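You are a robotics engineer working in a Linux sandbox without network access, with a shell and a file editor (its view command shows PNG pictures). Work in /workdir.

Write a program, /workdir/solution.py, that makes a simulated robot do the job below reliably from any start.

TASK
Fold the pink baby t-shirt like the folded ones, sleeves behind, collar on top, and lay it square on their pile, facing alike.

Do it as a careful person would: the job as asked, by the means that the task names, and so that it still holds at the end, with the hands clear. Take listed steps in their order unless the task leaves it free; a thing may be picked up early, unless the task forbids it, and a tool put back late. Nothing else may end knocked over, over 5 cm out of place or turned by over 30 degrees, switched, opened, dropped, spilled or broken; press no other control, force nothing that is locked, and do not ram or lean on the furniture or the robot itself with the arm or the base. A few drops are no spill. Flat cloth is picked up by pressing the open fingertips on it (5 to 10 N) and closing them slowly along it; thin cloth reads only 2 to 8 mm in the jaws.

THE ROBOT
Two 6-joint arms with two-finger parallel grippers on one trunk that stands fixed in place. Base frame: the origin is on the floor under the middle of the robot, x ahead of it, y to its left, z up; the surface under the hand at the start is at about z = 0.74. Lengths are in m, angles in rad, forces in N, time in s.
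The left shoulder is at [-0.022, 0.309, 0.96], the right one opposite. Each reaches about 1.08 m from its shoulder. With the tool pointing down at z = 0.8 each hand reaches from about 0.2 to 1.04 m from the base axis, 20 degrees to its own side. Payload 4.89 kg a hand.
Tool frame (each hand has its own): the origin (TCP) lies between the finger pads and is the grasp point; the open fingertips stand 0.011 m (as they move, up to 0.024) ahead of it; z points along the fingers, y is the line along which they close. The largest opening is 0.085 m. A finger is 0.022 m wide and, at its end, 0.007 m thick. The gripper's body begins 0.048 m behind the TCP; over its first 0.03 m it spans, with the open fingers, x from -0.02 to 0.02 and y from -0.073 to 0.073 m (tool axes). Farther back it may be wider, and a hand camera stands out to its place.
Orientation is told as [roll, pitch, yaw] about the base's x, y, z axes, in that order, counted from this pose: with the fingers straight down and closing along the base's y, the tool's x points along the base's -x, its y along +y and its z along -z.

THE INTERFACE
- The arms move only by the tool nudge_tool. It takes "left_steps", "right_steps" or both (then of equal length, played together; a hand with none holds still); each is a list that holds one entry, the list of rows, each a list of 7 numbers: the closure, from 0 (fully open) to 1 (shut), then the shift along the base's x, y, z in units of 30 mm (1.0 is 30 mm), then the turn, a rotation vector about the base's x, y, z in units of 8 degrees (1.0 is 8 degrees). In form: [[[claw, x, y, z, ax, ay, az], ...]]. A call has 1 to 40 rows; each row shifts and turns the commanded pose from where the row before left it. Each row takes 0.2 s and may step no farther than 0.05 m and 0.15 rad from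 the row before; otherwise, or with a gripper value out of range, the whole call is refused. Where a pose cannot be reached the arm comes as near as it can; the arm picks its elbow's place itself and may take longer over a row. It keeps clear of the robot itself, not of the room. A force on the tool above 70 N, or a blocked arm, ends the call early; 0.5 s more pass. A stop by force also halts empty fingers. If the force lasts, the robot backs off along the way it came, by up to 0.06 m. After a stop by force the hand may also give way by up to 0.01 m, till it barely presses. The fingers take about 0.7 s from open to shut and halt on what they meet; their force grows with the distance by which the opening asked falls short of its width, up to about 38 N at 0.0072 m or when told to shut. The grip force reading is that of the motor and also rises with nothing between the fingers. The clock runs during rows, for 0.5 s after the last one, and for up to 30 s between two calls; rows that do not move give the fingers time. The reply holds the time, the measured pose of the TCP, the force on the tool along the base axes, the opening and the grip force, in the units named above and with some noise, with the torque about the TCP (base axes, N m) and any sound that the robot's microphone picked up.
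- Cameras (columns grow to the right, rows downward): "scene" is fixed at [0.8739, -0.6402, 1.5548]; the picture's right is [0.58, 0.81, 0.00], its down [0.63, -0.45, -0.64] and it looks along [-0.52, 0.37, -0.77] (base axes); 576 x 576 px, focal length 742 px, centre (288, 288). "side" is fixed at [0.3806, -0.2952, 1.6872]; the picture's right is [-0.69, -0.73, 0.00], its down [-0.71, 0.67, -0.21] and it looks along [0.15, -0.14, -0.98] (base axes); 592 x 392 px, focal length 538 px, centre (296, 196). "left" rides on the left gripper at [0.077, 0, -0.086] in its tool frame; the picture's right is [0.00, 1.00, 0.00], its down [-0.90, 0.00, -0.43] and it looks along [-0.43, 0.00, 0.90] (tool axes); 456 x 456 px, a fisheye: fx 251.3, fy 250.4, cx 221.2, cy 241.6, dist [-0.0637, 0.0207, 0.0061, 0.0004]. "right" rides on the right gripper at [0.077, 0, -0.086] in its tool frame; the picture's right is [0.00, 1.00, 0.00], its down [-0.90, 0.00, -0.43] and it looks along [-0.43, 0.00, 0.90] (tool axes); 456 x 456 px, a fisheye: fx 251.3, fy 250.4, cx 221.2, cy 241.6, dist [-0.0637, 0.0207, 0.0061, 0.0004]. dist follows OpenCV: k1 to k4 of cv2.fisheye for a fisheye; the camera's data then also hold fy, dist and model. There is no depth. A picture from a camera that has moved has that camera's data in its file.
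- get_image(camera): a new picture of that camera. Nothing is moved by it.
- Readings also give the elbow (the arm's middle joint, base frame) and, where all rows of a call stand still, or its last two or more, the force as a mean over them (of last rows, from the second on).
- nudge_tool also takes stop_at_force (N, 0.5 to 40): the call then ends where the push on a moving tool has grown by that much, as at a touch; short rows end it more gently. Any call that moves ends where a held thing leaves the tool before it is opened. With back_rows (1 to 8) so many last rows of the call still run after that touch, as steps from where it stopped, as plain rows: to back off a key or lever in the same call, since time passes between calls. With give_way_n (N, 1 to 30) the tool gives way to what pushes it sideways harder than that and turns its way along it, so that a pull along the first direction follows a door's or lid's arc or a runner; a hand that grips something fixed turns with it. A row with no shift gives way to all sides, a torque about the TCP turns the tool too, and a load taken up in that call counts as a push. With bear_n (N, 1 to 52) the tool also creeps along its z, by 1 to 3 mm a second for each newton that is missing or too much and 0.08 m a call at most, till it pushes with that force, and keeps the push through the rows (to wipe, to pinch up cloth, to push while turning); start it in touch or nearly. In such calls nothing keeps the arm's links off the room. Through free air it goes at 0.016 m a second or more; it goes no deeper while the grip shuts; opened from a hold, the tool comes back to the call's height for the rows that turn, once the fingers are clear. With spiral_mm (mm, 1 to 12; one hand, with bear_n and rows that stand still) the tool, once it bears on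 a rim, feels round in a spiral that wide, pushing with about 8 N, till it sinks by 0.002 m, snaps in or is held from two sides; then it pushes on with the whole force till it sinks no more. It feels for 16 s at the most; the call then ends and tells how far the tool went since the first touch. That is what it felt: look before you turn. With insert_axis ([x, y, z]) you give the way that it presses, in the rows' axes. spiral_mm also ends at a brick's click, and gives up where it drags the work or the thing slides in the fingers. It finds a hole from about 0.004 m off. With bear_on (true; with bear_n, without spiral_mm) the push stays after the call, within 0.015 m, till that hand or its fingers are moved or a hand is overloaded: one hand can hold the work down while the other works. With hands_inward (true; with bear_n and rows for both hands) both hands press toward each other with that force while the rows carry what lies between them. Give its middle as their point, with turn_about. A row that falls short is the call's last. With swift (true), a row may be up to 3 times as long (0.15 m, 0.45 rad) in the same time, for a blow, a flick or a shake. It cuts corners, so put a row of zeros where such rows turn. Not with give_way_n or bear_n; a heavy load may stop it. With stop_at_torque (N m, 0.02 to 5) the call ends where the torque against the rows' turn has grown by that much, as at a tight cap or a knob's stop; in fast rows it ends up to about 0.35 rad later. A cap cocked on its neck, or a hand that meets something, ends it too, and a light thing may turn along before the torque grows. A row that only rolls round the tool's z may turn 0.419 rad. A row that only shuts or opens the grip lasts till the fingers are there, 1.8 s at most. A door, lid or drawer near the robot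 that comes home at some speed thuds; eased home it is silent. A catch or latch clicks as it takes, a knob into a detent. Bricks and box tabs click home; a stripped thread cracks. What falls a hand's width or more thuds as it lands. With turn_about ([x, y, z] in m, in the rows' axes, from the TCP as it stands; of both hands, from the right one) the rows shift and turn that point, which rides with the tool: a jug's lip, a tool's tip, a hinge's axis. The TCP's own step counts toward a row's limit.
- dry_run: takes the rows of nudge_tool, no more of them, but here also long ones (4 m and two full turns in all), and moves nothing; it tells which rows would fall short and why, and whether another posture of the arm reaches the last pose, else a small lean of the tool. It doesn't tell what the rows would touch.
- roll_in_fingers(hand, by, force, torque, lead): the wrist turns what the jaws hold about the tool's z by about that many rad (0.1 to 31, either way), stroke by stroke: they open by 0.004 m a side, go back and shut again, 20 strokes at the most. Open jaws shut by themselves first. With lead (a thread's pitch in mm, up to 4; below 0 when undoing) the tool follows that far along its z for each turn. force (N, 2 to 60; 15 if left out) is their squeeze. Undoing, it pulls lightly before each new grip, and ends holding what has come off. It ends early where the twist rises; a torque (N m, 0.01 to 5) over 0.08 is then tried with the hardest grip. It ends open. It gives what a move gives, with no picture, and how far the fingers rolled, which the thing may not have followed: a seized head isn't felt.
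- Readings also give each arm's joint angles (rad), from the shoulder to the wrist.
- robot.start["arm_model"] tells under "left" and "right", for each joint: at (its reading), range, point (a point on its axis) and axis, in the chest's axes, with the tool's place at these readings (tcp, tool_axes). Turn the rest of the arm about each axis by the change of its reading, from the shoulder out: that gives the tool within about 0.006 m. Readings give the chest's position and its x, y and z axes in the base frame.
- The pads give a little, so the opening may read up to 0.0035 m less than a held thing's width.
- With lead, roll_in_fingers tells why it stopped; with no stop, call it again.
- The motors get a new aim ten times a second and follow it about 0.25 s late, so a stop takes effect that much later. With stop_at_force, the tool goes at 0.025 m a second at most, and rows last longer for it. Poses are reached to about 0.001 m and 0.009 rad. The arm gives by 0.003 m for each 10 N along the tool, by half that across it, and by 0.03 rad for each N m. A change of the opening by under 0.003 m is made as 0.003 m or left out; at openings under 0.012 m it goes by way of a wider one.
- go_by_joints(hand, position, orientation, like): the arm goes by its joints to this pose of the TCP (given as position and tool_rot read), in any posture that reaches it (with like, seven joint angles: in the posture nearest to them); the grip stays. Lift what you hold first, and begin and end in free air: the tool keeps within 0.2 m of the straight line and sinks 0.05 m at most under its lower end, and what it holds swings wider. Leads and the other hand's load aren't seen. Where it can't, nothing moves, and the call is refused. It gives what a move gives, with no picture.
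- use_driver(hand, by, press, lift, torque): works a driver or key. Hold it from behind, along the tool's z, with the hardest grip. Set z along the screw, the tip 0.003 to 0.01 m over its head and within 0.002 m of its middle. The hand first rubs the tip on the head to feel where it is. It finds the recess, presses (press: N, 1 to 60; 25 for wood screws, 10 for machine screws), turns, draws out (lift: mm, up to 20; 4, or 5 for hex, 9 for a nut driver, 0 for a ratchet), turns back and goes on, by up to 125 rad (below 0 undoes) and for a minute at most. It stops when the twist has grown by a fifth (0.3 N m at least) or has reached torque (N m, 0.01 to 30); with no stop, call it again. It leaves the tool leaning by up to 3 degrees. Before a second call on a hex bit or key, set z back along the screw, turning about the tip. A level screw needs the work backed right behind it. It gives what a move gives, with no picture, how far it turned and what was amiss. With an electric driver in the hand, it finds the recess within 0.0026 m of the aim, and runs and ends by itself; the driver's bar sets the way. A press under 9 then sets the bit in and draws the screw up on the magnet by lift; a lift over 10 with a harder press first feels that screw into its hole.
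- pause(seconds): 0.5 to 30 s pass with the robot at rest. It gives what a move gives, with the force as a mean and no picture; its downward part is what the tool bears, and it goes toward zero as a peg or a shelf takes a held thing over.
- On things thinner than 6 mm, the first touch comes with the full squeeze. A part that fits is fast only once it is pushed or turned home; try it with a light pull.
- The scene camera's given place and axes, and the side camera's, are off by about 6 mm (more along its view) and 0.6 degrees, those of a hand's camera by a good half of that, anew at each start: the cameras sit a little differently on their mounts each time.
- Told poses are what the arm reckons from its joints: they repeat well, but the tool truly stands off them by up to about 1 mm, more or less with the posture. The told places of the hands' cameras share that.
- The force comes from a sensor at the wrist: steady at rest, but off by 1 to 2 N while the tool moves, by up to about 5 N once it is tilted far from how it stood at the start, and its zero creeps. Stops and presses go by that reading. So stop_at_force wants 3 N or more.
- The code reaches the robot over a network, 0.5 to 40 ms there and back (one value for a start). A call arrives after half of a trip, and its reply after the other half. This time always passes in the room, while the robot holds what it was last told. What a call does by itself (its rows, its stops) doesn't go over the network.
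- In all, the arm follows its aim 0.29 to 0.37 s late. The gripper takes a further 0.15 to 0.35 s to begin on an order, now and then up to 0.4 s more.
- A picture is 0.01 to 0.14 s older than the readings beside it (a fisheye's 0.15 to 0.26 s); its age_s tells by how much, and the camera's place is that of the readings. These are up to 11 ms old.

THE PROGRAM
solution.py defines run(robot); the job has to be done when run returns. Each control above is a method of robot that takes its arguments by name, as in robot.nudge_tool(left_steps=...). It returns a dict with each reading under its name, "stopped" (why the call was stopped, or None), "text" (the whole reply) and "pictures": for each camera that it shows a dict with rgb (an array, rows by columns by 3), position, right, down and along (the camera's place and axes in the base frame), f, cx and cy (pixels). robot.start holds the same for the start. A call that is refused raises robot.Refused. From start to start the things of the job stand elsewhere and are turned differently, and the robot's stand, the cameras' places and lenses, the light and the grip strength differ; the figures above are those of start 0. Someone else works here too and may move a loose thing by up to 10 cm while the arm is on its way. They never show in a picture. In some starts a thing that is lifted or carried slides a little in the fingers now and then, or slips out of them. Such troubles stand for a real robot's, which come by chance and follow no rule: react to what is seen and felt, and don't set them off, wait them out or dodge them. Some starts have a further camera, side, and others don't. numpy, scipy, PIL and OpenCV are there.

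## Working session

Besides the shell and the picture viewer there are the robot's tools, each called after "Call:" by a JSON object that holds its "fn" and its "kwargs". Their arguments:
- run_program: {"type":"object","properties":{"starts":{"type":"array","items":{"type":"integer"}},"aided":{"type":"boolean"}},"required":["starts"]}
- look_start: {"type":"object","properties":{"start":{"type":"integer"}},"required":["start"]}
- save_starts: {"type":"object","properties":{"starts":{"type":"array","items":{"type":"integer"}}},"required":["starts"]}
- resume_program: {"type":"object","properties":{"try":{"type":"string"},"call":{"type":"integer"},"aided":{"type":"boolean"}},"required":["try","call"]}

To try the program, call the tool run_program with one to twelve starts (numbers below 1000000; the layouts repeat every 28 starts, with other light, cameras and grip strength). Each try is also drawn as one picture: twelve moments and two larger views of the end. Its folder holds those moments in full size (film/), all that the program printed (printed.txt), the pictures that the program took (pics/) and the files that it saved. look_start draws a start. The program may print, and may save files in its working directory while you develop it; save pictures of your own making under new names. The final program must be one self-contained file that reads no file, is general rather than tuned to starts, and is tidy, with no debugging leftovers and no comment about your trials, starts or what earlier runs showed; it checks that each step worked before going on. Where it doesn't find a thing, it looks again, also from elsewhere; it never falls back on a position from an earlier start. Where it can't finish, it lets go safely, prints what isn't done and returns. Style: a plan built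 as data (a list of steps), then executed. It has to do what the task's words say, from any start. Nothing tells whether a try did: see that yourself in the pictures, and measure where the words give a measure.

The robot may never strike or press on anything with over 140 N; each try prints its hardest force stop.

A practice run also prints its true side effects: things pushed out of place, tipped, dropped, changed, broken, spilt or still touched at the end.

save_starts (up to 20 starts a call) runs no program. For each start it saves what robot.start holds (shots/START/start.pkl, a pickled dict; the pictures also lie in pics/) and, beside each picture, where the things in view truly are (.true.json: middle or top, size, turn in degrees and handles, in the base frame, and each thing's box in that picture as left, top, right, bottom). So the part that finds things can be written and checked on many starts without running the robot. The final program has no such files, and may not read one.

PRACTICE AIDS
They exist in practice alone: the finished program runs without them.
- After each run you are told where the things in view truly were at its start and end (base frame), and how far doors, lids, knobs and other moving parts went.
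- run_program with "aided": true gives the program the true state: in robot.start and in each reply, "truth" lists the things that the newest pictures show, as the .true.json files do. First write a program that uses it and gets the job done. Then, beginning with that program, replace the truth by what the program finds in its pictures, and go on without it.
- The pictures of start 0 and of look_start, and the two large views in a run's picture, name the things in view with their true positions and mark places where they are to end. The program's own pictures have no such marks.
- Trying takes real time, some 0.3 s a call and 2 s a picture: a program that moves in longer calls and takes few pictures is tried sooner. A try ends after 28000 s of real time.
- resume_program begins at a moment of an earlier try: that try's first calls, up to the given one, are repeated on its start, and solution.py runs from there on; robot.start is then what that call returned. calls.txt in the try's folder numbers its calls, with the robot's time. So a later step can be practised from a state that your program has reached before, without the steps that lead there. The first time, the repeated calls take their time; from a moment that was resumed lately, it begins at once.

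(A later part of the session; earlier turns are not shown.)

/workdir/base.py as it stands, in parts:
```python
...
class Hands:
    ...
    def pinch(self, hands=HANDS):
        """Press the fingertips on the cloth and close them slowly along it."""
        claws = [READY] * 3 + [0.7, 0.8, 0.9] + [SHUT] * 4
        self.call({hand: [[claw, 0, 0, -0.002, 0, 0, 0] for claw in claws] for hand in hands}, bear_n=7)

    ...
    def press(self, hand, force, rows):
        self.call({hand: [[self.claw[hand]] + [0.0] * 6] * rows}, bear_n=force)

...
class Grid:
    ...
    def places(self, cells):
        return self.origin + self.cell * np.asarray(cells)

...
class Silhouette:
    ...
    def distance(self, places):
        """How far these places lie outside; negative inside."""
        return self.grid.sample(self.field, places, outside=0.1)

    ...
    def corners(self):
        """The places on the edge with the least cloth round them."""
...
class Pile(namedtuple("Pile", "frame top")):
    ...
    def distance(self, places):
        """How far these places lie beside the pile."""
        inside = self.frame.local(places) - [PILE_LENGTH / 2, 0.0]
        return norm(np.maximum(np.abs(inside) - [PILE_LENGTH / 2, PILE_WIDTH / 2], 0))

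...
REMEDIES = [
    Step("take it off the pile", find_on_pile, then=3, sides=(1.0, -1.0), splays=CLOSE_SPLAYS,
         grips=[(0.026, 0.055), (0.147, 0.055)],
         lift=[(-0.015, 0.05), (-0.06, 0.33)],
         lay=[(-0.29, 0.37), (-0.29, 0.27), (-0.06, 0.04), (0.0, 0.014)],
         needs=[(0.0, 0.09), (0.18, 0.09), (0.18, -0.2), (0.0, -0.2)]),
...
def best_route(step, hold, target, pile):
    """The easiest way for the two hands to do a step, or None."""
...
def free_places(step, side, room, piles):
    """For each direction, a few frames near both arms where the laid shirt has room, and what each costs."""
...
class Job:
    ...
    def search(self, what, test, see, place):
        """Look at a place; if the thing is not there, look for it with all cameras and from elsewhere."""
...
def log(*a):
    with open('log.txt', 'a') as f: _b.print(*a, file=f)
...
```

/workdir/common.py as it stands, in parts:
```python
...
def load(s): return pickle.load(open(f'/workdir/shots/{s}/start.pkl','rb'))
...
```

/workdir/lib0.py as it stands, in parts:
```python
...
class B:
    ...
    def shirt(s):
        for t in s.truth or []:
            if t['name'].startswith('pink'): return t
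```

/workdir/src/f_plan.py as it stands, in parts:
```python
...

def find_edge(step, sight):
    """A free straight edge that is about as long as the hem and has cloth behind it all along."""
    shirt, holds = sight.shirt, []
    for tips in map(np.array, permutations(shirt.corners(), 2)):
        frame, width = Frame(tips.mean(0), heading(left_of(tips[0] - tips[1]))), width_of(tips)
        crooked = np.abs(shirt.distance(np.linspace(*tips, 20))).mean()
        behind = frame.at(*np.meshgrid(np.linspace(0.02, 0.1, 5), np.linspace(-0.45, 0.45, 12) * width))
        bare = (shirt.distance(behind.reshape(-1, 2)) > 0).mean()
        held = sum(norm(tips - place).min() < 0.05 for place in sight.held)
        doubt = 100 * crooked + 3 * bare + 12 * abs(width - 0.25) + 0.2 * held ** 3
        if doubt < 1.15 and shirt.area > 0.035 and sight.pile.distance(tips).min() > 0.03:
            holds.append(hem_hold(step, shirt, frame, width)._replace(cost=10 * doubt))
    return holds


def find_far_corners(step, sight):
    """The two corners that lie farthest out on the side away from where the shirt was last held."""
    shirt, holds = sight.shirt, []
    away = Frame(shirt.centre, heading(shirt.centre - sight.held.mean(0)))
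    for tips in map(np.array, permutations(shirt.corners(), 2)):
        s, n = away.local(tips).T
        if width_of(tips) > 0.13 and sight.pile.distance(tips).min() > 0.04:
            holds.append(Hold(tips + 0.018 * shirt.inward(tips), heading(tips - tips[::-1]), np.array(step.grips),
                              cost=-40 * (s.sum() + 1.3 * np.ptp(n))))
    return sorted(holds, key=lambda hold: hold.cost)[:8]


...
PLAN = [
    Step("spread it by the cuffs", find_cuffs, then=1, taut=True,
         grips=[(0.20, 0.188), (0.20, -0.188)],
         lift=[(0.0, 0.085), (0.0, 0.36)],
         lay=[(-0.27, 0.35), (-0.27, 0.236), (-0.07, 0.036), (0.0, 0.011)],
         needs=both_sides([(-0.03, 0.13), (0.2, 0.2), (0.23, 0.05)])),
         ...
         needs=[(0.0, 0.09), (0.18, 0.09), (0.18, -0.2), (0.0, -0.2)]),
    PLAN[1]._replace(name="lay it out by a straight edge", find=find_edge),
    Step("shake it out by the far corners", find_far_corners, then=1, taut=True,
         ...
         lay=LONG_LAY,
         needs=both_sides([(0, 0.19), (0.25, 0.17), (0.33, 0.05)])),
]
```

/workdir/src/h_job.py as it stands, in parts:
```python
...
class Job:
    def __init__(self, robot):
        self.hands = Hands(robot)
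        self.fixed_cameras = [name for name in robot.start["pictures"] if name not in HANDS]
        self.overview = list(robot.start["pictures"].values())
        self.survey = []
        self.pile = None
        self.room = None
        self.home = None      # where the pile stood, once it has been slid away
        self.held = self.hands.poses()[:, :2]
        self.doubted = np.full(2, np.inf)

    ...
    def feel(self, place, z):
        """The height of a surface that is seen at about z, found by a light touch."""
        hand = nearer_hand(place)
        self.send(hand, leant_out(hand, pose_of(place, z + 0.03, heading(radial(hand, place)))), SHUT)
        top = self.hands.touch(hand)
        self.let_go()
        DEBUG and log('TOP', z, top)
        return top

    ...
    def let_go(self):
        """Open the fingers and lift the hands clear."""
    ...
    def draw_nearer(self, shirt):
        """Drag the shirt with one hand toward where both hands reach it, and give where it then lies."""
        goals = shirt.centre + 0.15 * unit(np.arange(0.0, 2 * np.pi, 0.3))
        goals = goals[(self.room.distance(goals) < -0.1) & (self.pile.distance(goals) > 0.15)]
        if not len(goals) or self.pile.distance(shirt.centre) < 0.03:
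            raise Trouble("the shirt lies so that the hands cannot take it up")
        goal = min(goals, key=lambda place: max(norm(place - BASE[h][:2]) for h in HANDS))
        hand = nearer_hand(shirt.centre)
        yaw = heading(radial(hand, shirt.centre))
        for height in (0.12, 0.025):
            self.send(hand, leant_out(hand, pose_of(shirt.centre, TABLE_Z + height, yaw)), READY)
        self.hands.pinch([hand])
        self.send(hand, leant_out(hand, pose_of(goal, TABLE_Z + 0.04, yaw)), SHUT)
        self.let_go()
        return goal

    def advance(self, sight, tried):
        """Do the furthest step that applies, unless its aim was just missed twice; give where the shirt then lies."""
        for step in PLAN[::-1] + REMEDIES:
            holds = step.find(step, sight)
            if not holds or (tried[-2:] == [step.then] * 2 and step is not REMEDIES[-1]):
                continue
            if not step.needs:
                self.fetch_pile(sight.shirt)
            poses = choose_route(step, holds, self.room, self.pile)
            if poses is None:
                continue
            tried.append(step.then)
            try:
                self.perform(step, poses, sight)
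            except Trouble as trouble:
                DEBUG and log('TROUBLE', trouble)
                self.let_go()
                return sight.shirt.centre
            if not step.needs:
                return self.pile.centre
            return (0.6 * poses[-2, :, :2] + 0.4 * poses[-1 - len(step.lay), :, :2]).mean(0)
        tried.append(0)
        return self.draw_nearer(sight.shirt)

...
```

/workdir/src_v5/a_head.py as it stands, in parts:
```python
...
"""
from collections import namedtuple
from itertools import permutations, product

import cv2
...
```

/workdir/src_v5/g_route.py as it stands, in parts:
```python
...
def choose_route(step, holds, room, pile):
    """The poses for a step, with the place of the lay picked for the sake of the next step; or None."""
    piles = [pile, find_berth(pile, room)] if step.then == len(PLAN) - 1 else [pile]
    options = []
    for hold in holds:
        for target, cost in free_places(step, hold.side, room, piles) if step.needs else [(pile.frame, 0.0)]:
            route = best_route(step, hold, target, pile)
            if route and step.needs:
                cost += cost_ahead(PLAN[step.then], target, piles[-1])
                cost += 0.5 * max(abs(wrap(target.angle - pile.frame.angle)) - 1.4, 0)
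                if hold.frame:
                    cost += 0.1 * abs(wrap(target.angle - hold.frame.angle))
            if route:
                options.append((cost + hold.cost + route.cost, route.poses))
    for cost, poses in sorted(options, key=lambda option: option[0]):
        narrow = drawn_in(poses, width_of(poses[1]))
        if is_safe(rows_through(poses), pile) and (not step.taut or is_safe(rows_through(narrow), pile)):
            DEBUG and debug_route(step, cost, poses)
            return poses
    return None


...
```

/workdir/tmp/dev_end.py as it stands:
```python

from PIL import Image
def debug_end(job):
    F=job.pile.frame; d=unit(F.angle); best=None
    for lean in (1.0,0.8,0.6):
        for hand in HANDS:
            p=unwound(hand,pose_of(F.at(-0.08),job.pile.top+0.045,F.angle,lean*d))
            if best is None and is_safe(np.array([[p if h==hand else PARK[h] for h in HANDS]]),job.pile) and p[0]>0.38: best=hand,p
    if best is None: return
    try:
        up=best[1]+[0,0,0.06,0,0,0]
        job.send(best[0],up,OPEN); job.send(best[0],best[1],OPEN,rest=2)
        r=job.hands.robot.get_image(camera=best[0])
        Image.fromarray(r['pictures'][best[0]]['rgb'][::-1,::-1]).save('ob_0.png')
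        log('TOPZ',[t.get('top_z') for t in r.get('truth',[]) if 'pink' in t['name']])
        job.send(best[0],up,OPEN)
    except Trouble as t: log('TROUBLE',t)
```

View /workdir/tmp/a.png

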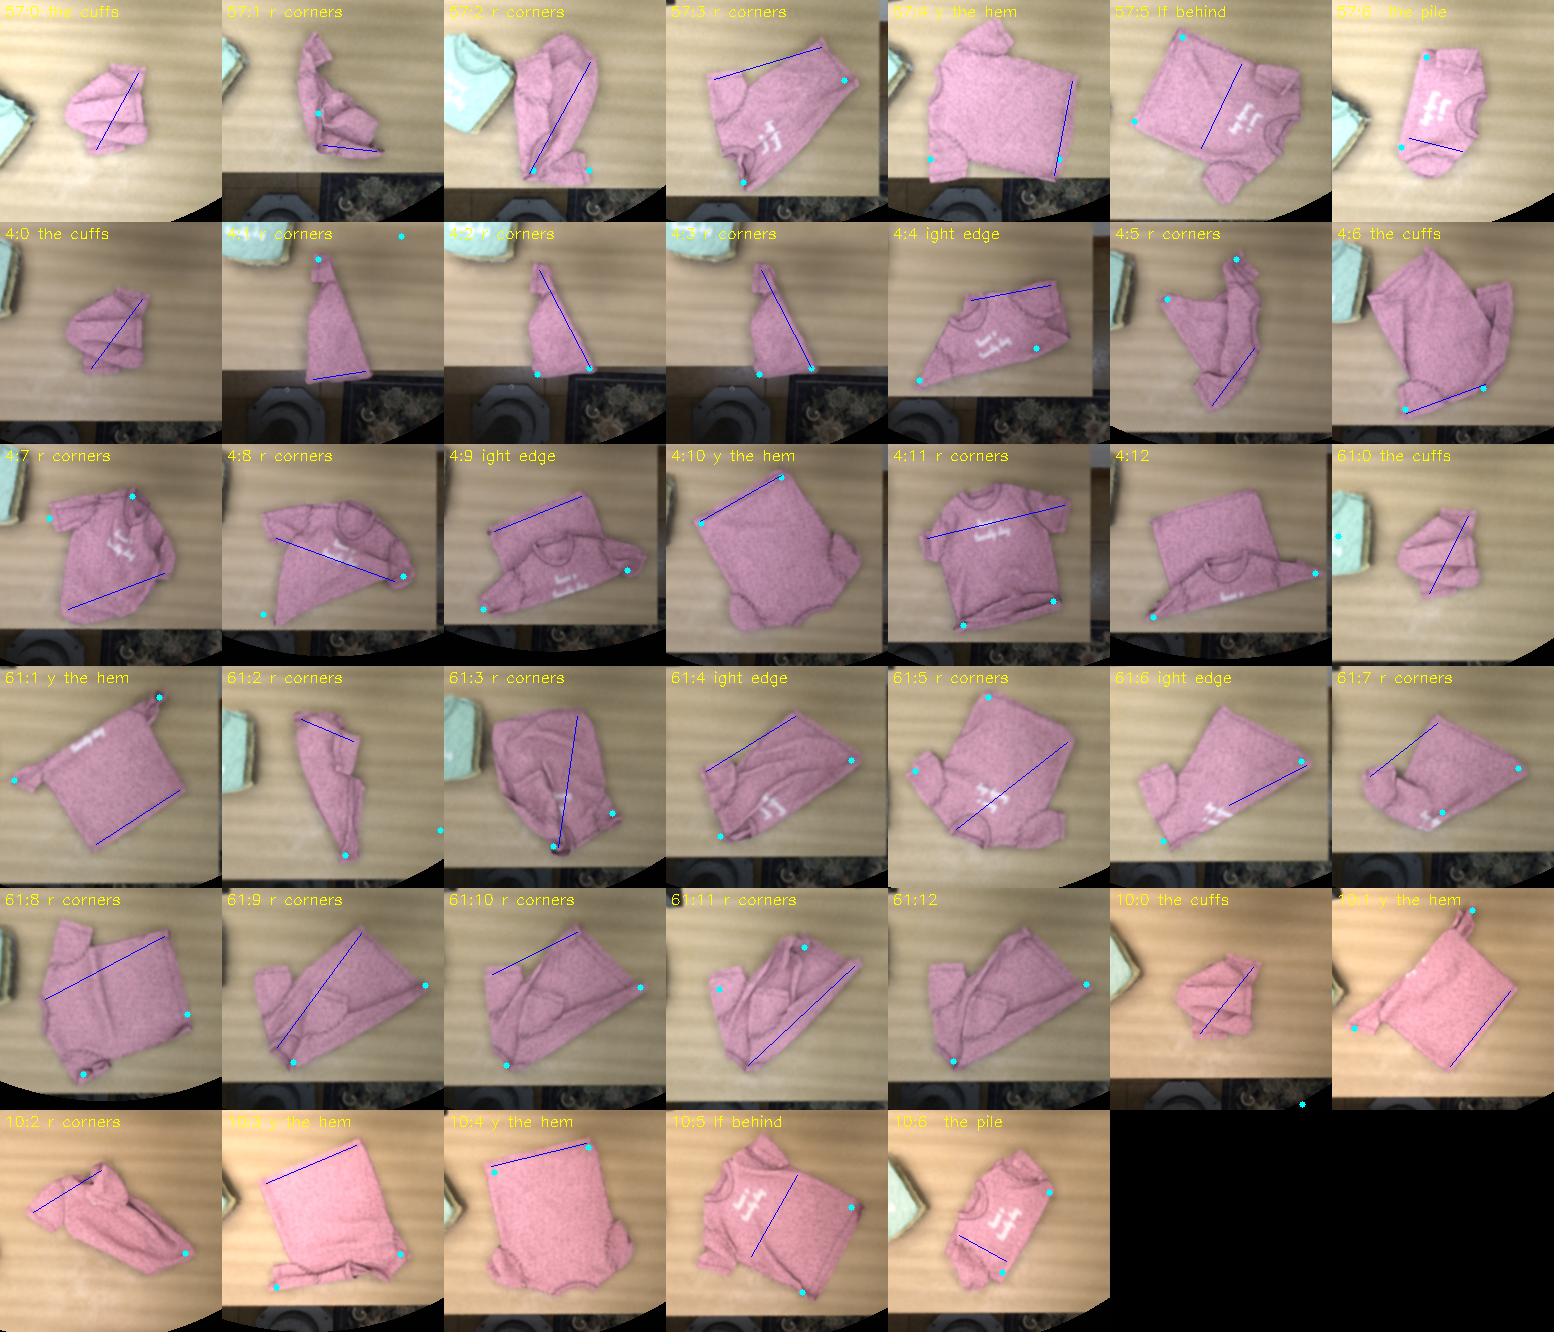

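```bash
cd /workdir/tmp; cp last_states.pkl stC1.pkl; python mkst.py 043_start12 043_start65 043_start80 043_start78; cp a.png a1.png; cp last_states.pkl stC2.pkl;  python mkst.py 043_start2 043_start6 043_start97; cp last_states.pkl stC3.pkl; tail -25 ../runs/043_start12/log.txt | cut -c1-250
```

```text
   call 1 rows t=367.2 wall=3676 | l [0.42, 0.42, 1.05, 0.0, -0.009, 0.0] F=[0.1, -0.1, 0.3] o=0.0294 | r [0.767, -0.304, 0.778, 0.127, 0.003, 0.0] F=[-0.1, 0.7, -0.7] o=0.0301 
   call 2 rows t=368.3 wall=3678 | l [0.42, 0.42, 1.05, 0.0, -0.009, 0.0] F=[0.0, -0.3, 0.2] o=0.0294 | r [0.767, -0.304, 0.848, 0.127, 0.003, 0.0] F=[0.2, 0.3, -0.6] o=0.0301 
   call 7 rows t=370.4 wall=3681 | l [0.42, 0.42, 1.05, 0.0, 0.002, 0.004] F=[0.0, -0.1, 0.4] o=0.0851 | r [0.813, -0.297, 1.081, 0.162, 0.003, -0.001] F=[0.4, 0.2, -0.7] o=0.0851 
SIGHT 16 centre [ 0.634 -0.348] area 0.0604 white 0.00119 hem 24.4 (0.728 -0.420 131)
   call 5 rows t=372.3 wall=3686 | l [0.42, 0.421, 1.05, 0.0, -0.004, -0.003] F=[0.1, 0.4, 0.9] o=0.0851 | r [0.681, -0.342, 1.079, 0.128, -0.002, 0.002] F=[-0.7, -0.3, -1.1] o=0.0851 
SIGHT 17 centre [ 0.625 -0.349] area 0.0640 white 0.00118 hem 22.2 (0.598 -0.242 -79)
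   call 5 rows t=380.2 wall=3705 | l [0.42, 0.42, 1.05, -0.0, 0.009, -0.003] F=[0.2, 0.1, 0.7] o=0.0851 | r [0.625, -0.349, 0.86, 0.119, -0.002, -0.002] F=[0.2, 0.3, -1.0] o=0.0355 
   call 2 rows t=381.2 wall=3707 | l [0.42, 0.42, 1.05, 0.0, 0.001, 0.002] F=[-0.1, 0.0, 0.5] o=0.0851 | r [0.625, -0.35, 0.765, 0.126, 0.0, 0.0] F=[0.7, 0.2, -0.1] o=0.0355 
   call 10 rows t=384.7 wall=3727 | l [0.42, 0.42, 1.05, 0.0, 0.001, 0.002] F=[0.2, 0.2, 0.3] o=0.0851 | r [0.625, -0.35, 0.741, 0.126, 0.002, 0.0] F=[-1.0, -0.4, 3.5] o=0.0 
   call 4 rows t=386.2 wall=3753 | l [0.42, 0.42, 1.05, 0.0, -0.003, -0.003] F=[0.2, 0.0, 0.5] o=0.0851 | r [0.768, -0.305, 0.778, 0.126, -0.002, -0.0] F=[-0.3, 0.3, -0.7] o=0.0 
   call 1 rows t=387.8 wall=3756 | l [0.42, 0.42, 1.05, 0.0, -0.003, -0.003] F=[-0.1, 0.1, 0.6] o=0.0294 | r [0.768, -0.305, 0.778, 0.126, -0.002, -0.0] F=[-0.3, 0.0, -1.0] o=0.0301 
   call 2 rows t=388.9 wall=3758 | l [0.42, 0.42, 1.05, 0.0, -0.003, -0.003] F=[0.0, -0.1, 0.8] o=0.0294 | r [0.768, -0.305, 0.848, 0.126, -0.002, -0.0] F=[0.4, 0.1, -1.3] o=0.0301 
   call 7 rows t=391.0 wall=3761 | l [0.42, 0.421, 1.05, 0.0, 0.002, 0.003] F=[0.0, -0.3, 0.4] o=0.0851 | r [0.814, -0.297, 1.08, 0.159, 0.004, 0.003] F=[0.7, 0.5, -0.5] o=0.0851 
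SIGHT 18 centre [ 0.635 -0.348] area 0.0604 white 0.00125 hem 24.0 (0.505 -0.364 12)
   call 5 rows t=392.9 wall=3767 | l [0.419, 0.42, 1.05, 0.0, -0.004, -0.003] F=[0.5, 0.2, 0.6] o=0.0851 | r [0.683, -0.342, 1.08, 0.125, 0.0, -0.002] F=[0.1, 0.3, -0.6] o=0.0851 
SIGHT 19 centre [ 0.627 -0.349] area 0.0639 white 0.00124 hem 22.7 (0.599 -0.241 -79)
Traceback (most recent call last):
  File "solution.py", line 1249, in run
    part()
    ~~~~^^
  File "solution.py", line 1232, in work
    raise Trouble("the shirt " + " and ".join(faults_of(sight)))
<run_path>.Trouble: the shirt does not lie on the pile

   call 6 rows t=395.2 wall=3773 | l [0.42, 0.42, 1.049, -0.0, 0.0, 0.002] F=[0.1, 0.3, 1.1] o=0.0851 | r [0.42, -0.42, 1.05, 0.004, 0.002, 0.001] F=[0.8, -0.2, 0.1] o=0.0851 
```

View /workdir/tmp/a1.png

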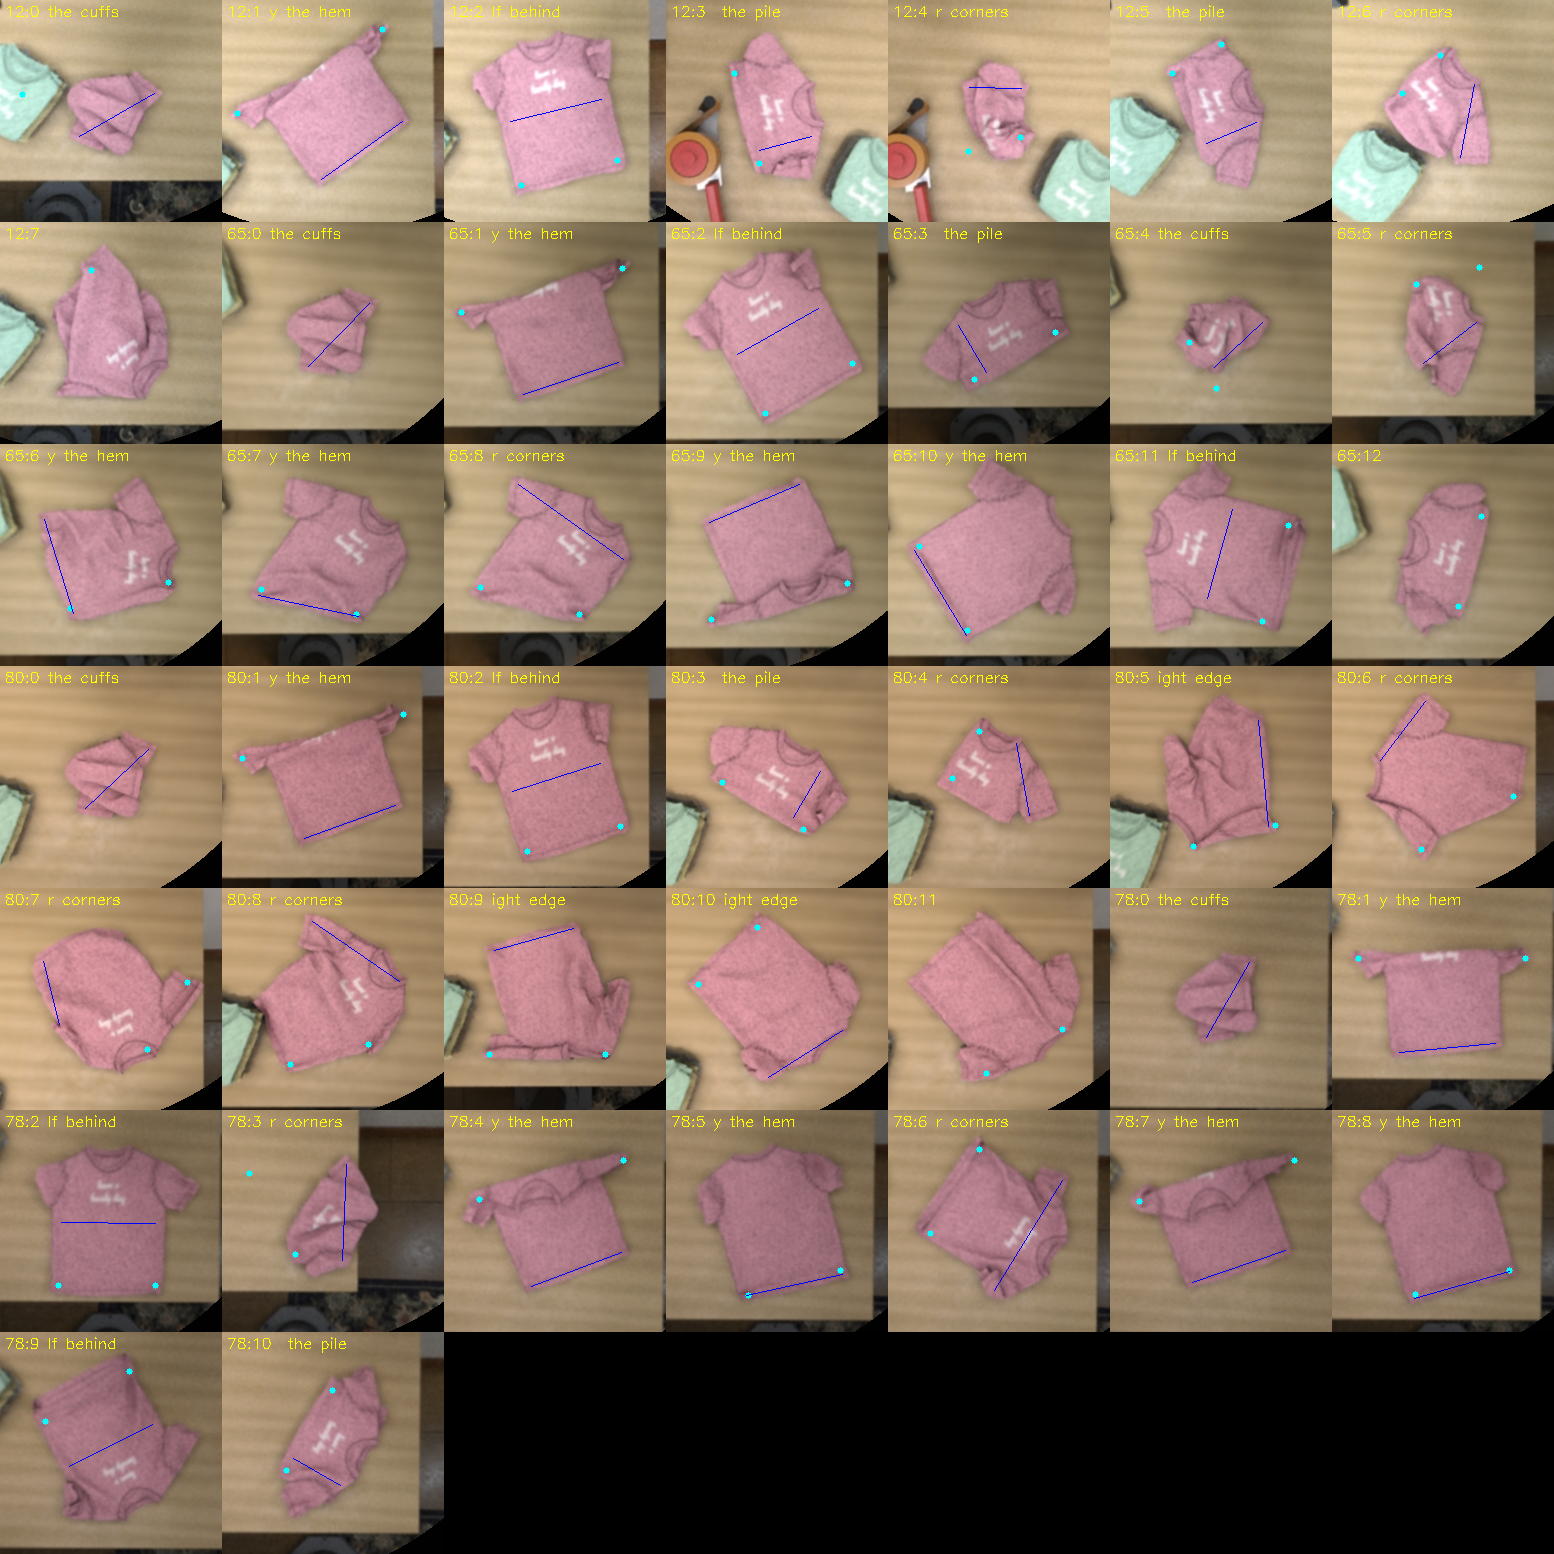

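View /workdir/tmp/a.png

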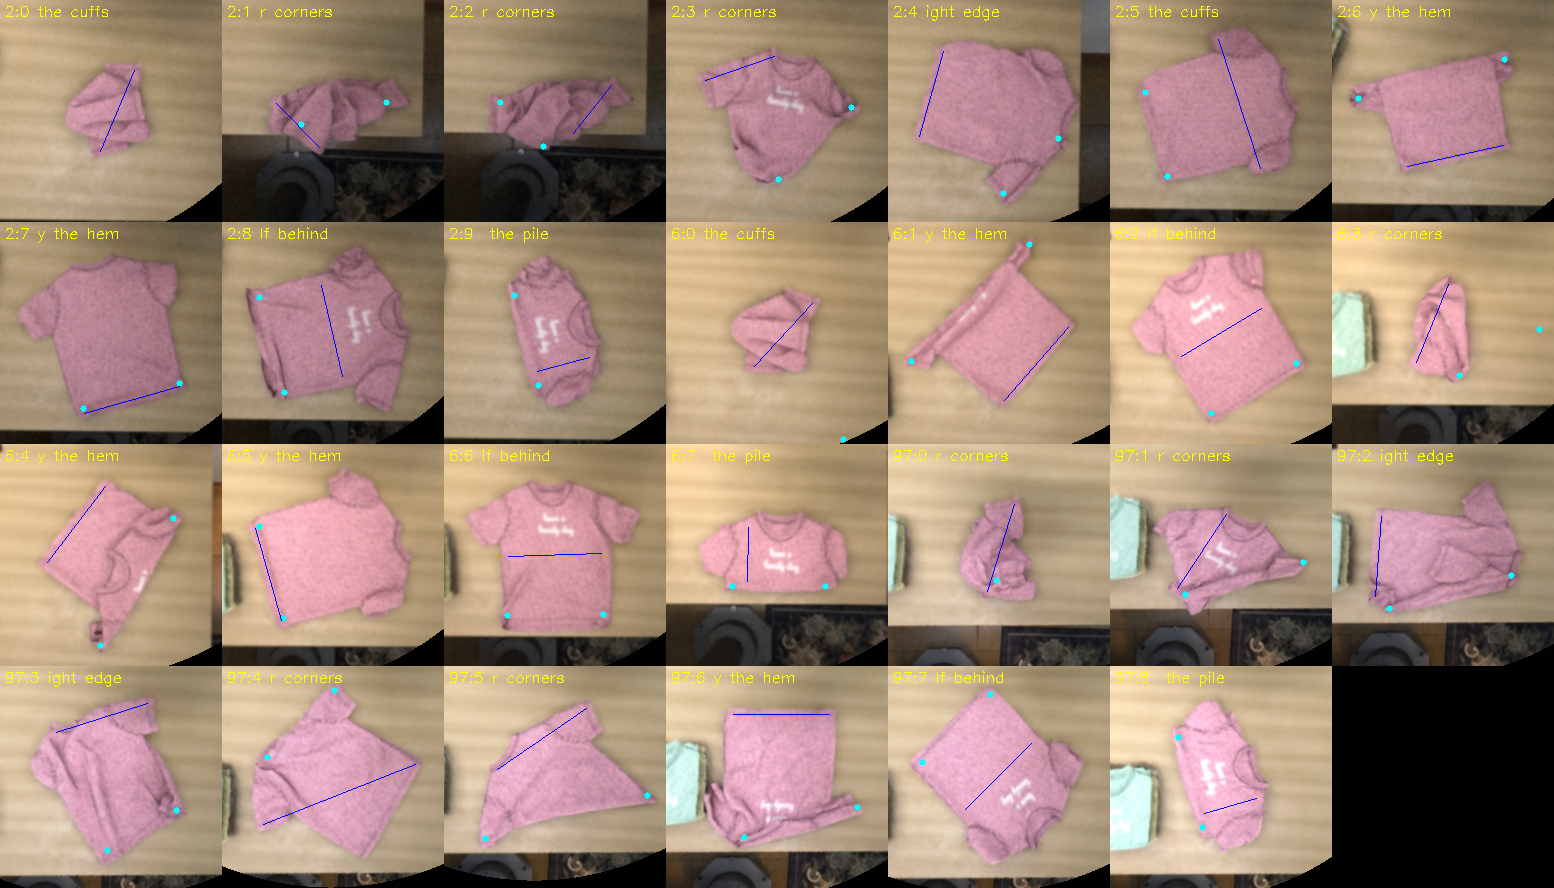

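```bash
cd /workdir/tmp; cat > q1.py <<'E'
from env import *
from p6 import scene
base.debug_sight=lambda *a:None
o=pickle.load(open('stC2.pkl','rb'))
s,p,room,name=o[7];print(name)
print(s.shirt.corners())
st=REMEDIES[-1]
H=st.find(st,s)
F=list(free_places(st,1.0,room,[s.pile]));print(len(F))
for h in H:
    print(h.places.tolist(),round(h.cost,1),sum(best_route(st,h,t,s.pile) is not None for t,_ in F))
o=pickle.load(open('stC1.pkl','rb'))
for s,p,room,name in o[20:33]:
    H=st.find(st,s);F=list(free_places(st,1.0,room,[s.pile]))
    print(name,[(round(h.cost,1),sum(best_route(st,h,t,s.pile) is not None for t,_ in F)) for h in H],len(F))
E
time python q1.py
```

```text
12:7 
[array([ 0.489, -0.227]), array([ 0.824, -0.334]), array([ 0.479, -0.425]), array([ 0.552, -0.479]), array([ 0.78 , -0.283]), array([ 0.654, -0.218])]
96
[[0.8055227175951004, -0.3330959754795767], [0.49435746183991436, -0.416982906974852]] -20.9 0
[[0.49435746183991436, -0.416982906974852], [0.8055227175951004, -0.3330959754795767]] -20.9 0
[[0.8055227175951004, -0.3330959754795767], [0.5578766254223884, -0.46248632167279713]] -19.7 0
[[0.5578766254223884, -0.46248632167279713], [0.8055227175951004, -0.3330959754795767]] -19.7 0
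[[0.49435746183991436, -0.416982906974852], [0.7712795359268785, -0.2987465375959873]] -16.6 0
[[0.7712795359268785, -0.2987465375959873], [0.49435746183991436, -0.416982906974852]] -16.6 0
[[0.5578766254223884, -0.46248632167279713], [0.7712795359268785, -0.2987465375959873]] -15.5 0
[[0.7712795359268785, -0.2987465375959873], [0.5578766254223884, -0.46248632167279713]] -15.5 0
61:0 the cuffs [(np.float64(-14.6), 17), (np.float64(-14.6), 14), (np.float64(-12.8), 0), (np.float64(-12.8), 0), (np.float64(-10.3), 18), (np.float64(-10.3), 18), (np.float64(-8.5), 15), (np.float64(-8.5), 17)] 96
61:1 y the hem [(np.float64(-22.6), 18), (np.float64(-22.6), 21), (np.float64(-18.7), 0), (np.float64(-18.7), 0), (np.float64(-17.4), 21), (np.float64(-17.4), 18), (np.float64(-17.1), 18), (np.float64(-17.1), 21)] 96
61:2 r corners [(np.float64(-11.3), 18), (np.float64(-11.3), 17), (np.float64(-8.9), 34), (np.float64(-8.9), 33), (np.float64(-7.9), 21), (np.float64(-7.9), 18), (np.float64(-6.2), 35), (np.float64(-6.2), 39)] 96
61:3 r corners [(np.float64(-8.9), 35), (np.float64(-8.9), 39), (np.float64(0.3), 0), (np.float64(0.3), 0), (np.float64(3.4), 17), (np.float64(3.4), 18)] 96
61:4 ight edge [(np.float64(-21.1), 18), (np.float64(-21.1), 21), (np.float64(-20.3), 18), (np.float64(-20.3), 21), (np.float64(-14.6), 18), (np.float64(-14.6), 21), (np.float64(-13.8), 18), (np.float64(-13.8), 21)] 96
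61:5 r corners [(np.float64(-22.9), 21), (np.float64(-22.9), 18), (np.float64(-21.3), 21), (np.float64(-21.3), 18), (np.float64(-20.2), 0), (np.float64(-20.2), 0), (np.float64(-18.8), 18), (np.float64(-18.8), 18)] 96
61:6 ight edge [(np.float64(-20.8), 21), (np.float64(-20.8), 18), (np.float64(-19.4), 21), (np.float64(-19.4), 18), (np.float64(-17.5), 18), (np.float64(-17.5), 18), (np.float64(-16.1), 21), (np.float64(-16.1), 18)] 96
61:7 r corners [(np.float64(-19.0), 21), (np.float64(-19.0), 18), (np.float64(-14.7), 16), (np.float64(-14.7), 18), (np.float64(-14.5), 18), (np.float64(-14.5), 18), (np.float64(-9.7), 18), (np.float64(-9.7), 16)] 96
61:8 r corners [(np.float64(-23.4), 21), (np.float64(-23.4), 18), (np.float64(-22.1), 21), (np.float64(-22.1), 18), (np.float64(-21.6), 21), (np.float64(-21.6), 18), (np.float64(-19.0), 18), (np.float64(-19.0), 18)] 96
61:9 r corners [(np.float64(-21.6), 21), (np.float64(-21.6), 18), (np.float64(-21.2), 21), (np.float64(-21.2), 18), (np.float64(-18.9), 21), (np.float64(-18.9), 18), (np.float64(-17.2), 21), (np.float64(-17.2), 18)] 96
61:10 r corners [(np.float64(-21.9), 18), (np.float64(-21.9), 21), (np.float64(-17.4), 21), (np.float64(-17.4), 18), (np.float64(-16.8), 18), (np.float64(-16.8), 18), (np.float64(-16.5), 21), (np.float64(-16.5), 18)] 96
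61:11 r corners [(np.float64(-23.2), 21), (np.float64(-23.2), 18), (np.float64(-22.2), 21), (np.float64(-22.2), 18), (np.float64(-14.0), 18), (np.float64(-14.0), 21), (np.float64(-13.1), 21), (np.float64(-13.1), 18)] 96
61:12  [(np.float64(-20.9), 21), (np.float64(-20.9), 18), (np.float64(-20.6), 21), (np.float64(-20.6), 18), (np.float64(-18.3), 21), (np.float64(-18.3), 18), (np.float64(-16.1), 18), (np.float64(-16.1), 18)] 96
real	1m0.575s
user	1m0.610s
sys	0m0.156s
```

```bash
cd /workdir; python - <<'E'
import glob,re
for run in ('038','039','042','043'):
  for d in sorted(glob.glob(f'runs/{run}_*')):
    L=open(d+'/log.txt').read().split('\n');last='';seq=[];prev=[]
    for l in L:
        if l.startswith('SIGHT'): last=l
        if l.startswith('ROUTE'):
            if 'lower half' in l: seq.append('M%s(%d)'%(re.search(r'flat ([\d.]+)',last)[1],len(prev)))
            if 'sleeves behind' in l: seq.append('S%s'%re.search(r'half ([\d.]+)',last)[1])
            prev.append(l)
        if l.startswith('PACKET'): seq.append(l[7:])
    print(d[5:],*seq)
E
```

```text
038_start29 M7.2(2) S6.2 [0.184 0.161] [[0.008, 0.001], [0.001, -0.0]] fill 0.920 green 0.0000 [0.072 0.004]
038_start31 M10.5(2) S4.1 [0.176 0.173] [[0.01, 0.008], [-0.009, 0.005]] fill 0.945 green 0.0000 [0.045 0.001]
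038_start33 M4.7(2) S5.6 [0.181 0.155] [[-0.001, 0.005], [0.007, -0.01]] fill 0.918 green 0.0000 [ 0.074 -0.002]
038_start35 M12.2(2) S5.1 [0.18  0.168] [[0.003, 0.002], [0.002, 0.007]] fill 0.905 green 0.0000 [0.064 0.   ] [0.177 0.17 ] [[0.002, 0.019], [0.0, -0.01]] fill 0.906 green 0.0000 [ 0.064 -0.018]
038_start36 M6.5(2) S6.6 [0.186 0.16 ] [[0.005, -0.001], [0.005, 0.002]] fill 0.891 green 0.0000 [0.069 0.005]
038_start37 M6.9(2) S4.5 [0.186 0.163] [[0.012, 0.001], [-0.001, 0.003]] fill 0.907 green 0.0000 [0.061 0.   ]
038_start41 M4.2(3) S5.5 [0.179 0.158] [[0.008, 0.001], [-0.005, -0.003]] fill 0.867 green 0.0001 [ 0.062 -0.001]
038_start48 M7.6(2) S12.3 [0.193 0.157] [[0.013, -0.002], [0.005, -0.001]] fill 0.899 green 0.0000 [0.078 0.007] [0.196 0.163] [[0.016, 0.018], [0.005, -0.015]] fill 0.856 green 0.0000 [ 0.077 -0.01 ]
038_start49 M3.7(2) S5.2 [0.176 0.168] [[0.004, -0.001], [-0.003, 0.009]] fill 0.894 green 0.0000 [0.062 0.007]
038_start50 M4.8(2) S3.4 [0.18  0.161] [[0.002, 0.003], [0.003, -0.002]] fill 0.910 green 0.0000 [ 0.068 -0.002] [0.176 0.162] [[0.004, 0.025], [-0.003, -0.024]] fill 0.917 green 0.0000 [ 0.066 -0.027]
038_start51 M11.9(2)
038_start52 M4.7(2) S3.5 [0.178 0.168] [[0.008, -0.003], [-0.005, 0.01]] fill 0.905 green 0.0000 [ 0.056 -0.003]
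039_start59 M6.9(2) S6.8 [0.181 0.164] [[-0.002, -0.008], [0.008, 0.013]] fill 0.917 green 0.0000 [0.07  0.003]
039_start64 M8.8(2) S7.3 [0.184 0.159] [[0.008, 0.004], [0.002, -0.004]] fill 0.907 green 0.0000 [ 0.072 -0.001]
039_start69 M6.3(5) S5.3 [0.181 0.164] [[0.001, 0.008], [0.005, -0.004]] fill 0.914 green 0.0000 [ 0.073 -0.006]
039_start76 M5.2(2) S6.6 [0.18 0.16] [[0.002, -0.0], [0.004, 0.0]] fill 0.911 green 0.0000 [ 0.067 -0.001]
039_start77 M5.0(2) S8.4 [0.191 0.166] [[-0.002, 0.008], [0.018, -0.002]] fill 0.870 green 0.0000 [0.076 0.004]
039_start79 M6.0(2) S7.1 [0.177 0.167] [[-0.006, 0.001], [0.009, 0.006]] fill 0.908 green 0.0000 [ 0.084 -0.   ]
042_start57
042_start61 M7.5(8) S6.8 [0.183 0.164] [[0.009, 0.001], [-0.001, 0.003]] fill 0.911 green 0.0000 [0.065 0.008]
042_start65 M5.6(2) S8.1 M7.9(8) S5.7 [0.178 0.166] [[0.001, 0.01], [0.002, -0.004]] fill 0.915 green 0.0000 [ 0.076 -0.005]
042_start78 M15.2(11)
042_start80 M4.8(2) S8.5 [0.182 0.165] [[0.0, -0.004], [0.006, 0.008]] fill 0.931 green 0.0000 [0.074 0.004]
042_start97
043_start10 M10.4(5) S5.4 [0.173 0.157] [[-0.003, 0.006], [0.002, -0.008]] fill 0.906 green 0.0000 [ 0.068 -0.008]
043_start12 M6.9(2) S8.7 S6.6 [0.207 0.156] [[0.032, -0.001], [0.0, -0.003]] fill 0.865 green 0.0000 [0.066 0.006]
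043_start2 M5.6(8) S5.0 [0.175 0.175] [[-0.002, -0.002], [0.002, 0.016]] fill 0.952 green 0.0000 [0.066 0.001]
043_start4
043_start57 M8.5(5) S5.6 [0.17  0.176] [[0.004, 0.02], [-0.01, -0.004]] fill 0.877 green 0.0000 [0.057 0.006]
043_start6 M7.3(2) M10.8(6) S7.0 [0.181 0.169] [[0.003, 0.012], [0.003, -0.003]] fill 0.890 green 0.0000 [ 0.068 -0.003]
043_start61
043_start65 M6.5(2) S9.6 M6.6(11)
043_start78 M7.9(2) M11.4(9) S4.9 [0.175 0.169] [[-0.009, 0.006], [0.01, 0.003]] fill 0.914 green 0.0002 [0.082 0.002]
043_start79 M8.2(2) S5.2 [0.178 0.165] [[-0.008, 0.004], [0.011, 0.0]] fill 0.912 green 0.0000 [ 0.079 -0.002]
043_start80 M5.0(2) S8.8 [0.183 0.162] [[0.002, -0.003], [0.006, 0.004]] fill 0.915 green 0.0000 [0.072 0.006]
043_start97 M14.4(7) S6.1 [0.187 0.164] [[0.009, 0.001], [0.003, 0.003]] fill 0.889 green 0.0000 [0.064 0.006]
```

```bash
cd /workdir; python - <<'E'
p='src/a_head.py';s=open(p).read()
s=s.replace("from collections import namedtuple\n","from collections import namedtuple\nfrom functools import partial\n")
open(p,'w').write(s)
p='src/f_plan.py';s=open(p).read()
s=s.replace("def find_edge(step, sight):","def find_edge(step, sight, most_doubt):")
s=s.replace("if doubt < 1.15 and","if doubt < most_doubt and")
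s=s.replace("key=lambda hold: hold.cost)[:8]","key=lambda hold: hold.cost)[:16]")
s=s.replace('''find=find_edge),''','''find=partial(find_edge, most_doubt=1.15)),''')
s=s.replace('''(0.25, 0.17), (0.33, 0.05)])),
]''','''(0.25, 0.17), (0.33, 0.05)])),
    PLAN[1]._replace(name="lay it out by any edge", find=partial(find_edge, most_doubt=2.0)),
]''')
open(p,'w').write(s)
p='src/g_route.py';s=open(p).read()
s=s.replace('''    for hold in holds:
        for target''','''    for hold in holds:
        if room.distance(hold.places).max() > 0:
            continue
        for target''')
open(p,'w').write(s)
p='src/h_job.py';s=open(p).read()
s=s.replace("if not holds or (tried[-2:] == [step.then] * 2 and step is not REMEDIES[-1]):","if not holds or tried[-2:] == [step.then] * 2:")
s=s.replace('''        self.hands.pinch([hand])
''','''        self.hands.press(hand, 5, 10)
        self.hands.pinch([hand])
''')
open(p,'w').write(s)
E
cat > fin.py <<'E'
import glob,re
s=''.join(open(f).read() for f in sorted(glob.glob('/workdir/src/[a-z]_*.py')))
s='\n'.join(l for l in s.split('\n') if not l.strip().startswith('DEBUG and'))
s=s.replace("            except Trouble as trouble:\n                self.let_go()","            except Trouble:\n                self.let_go()")
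s=s.rstrip('\n')+'\n'
assert 'DEBUG' not in s and 'debug' not in s and 'log(' not in s.replace('np.log(','')
open('/workdir/final.py','w').write(s)
for i,l in enumerate(s.split('\n')):
    if len(l)>120: print('long',i+1,len(l))
names=re.findall(r'^(?:def|class) (\w+)|^    def (\w+)|^([A-Z_]+(?:, [A-Z_]+)*) =',s,re.M)
for t in names:
    for n in ''.join(t).split(', '):
        if len(re.findall(r'\b'+n+r'\b',s))<2 and n not in('run','__init__'): print('unused',n)
print(len(s.split('\n')),'lines')
E
./mk.sh; python fin.py; python -c "import final"; cd tmp; cat > q2.py <<'E'
from env import *
base.debug_sight=lambda *a:None
for f in ('stB.pkl','stC1.pkl','stC2.pkl','stC3.pkl'):
  o=pickle.load(open(f,'rb'));r=[]
  for s,p,room,name in o:
    if not len(s.held): s=s._replace(held=np.array([[.4,.4],[.4,-.4]]))
    for st in PLAN[::-1]+REMEDIES:
        H=st.find(st,s)
        if H:
            d=min(room.distance(h.places).max() for h in H)
            if d>-0.02: r.append((name,round(float(d),3)))
            break
  print(f,r)
E
python q2.py
```

```text
1245 lines
stB.pkl []
stC1.pkl [('57:4 y the hem', -0.005), ('4:1 r corners', 0.003), ('4:2 r corners', 0.002), ('4:3 r corners', 0.003)]
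stC2.pkl []
stC3.pkl []
```

```bash
cd /workdir; cp -r src src_v6; cat base.py tmp/dev_end.py > solution.py; python -c "import solution"
```

```text
(no output)
```

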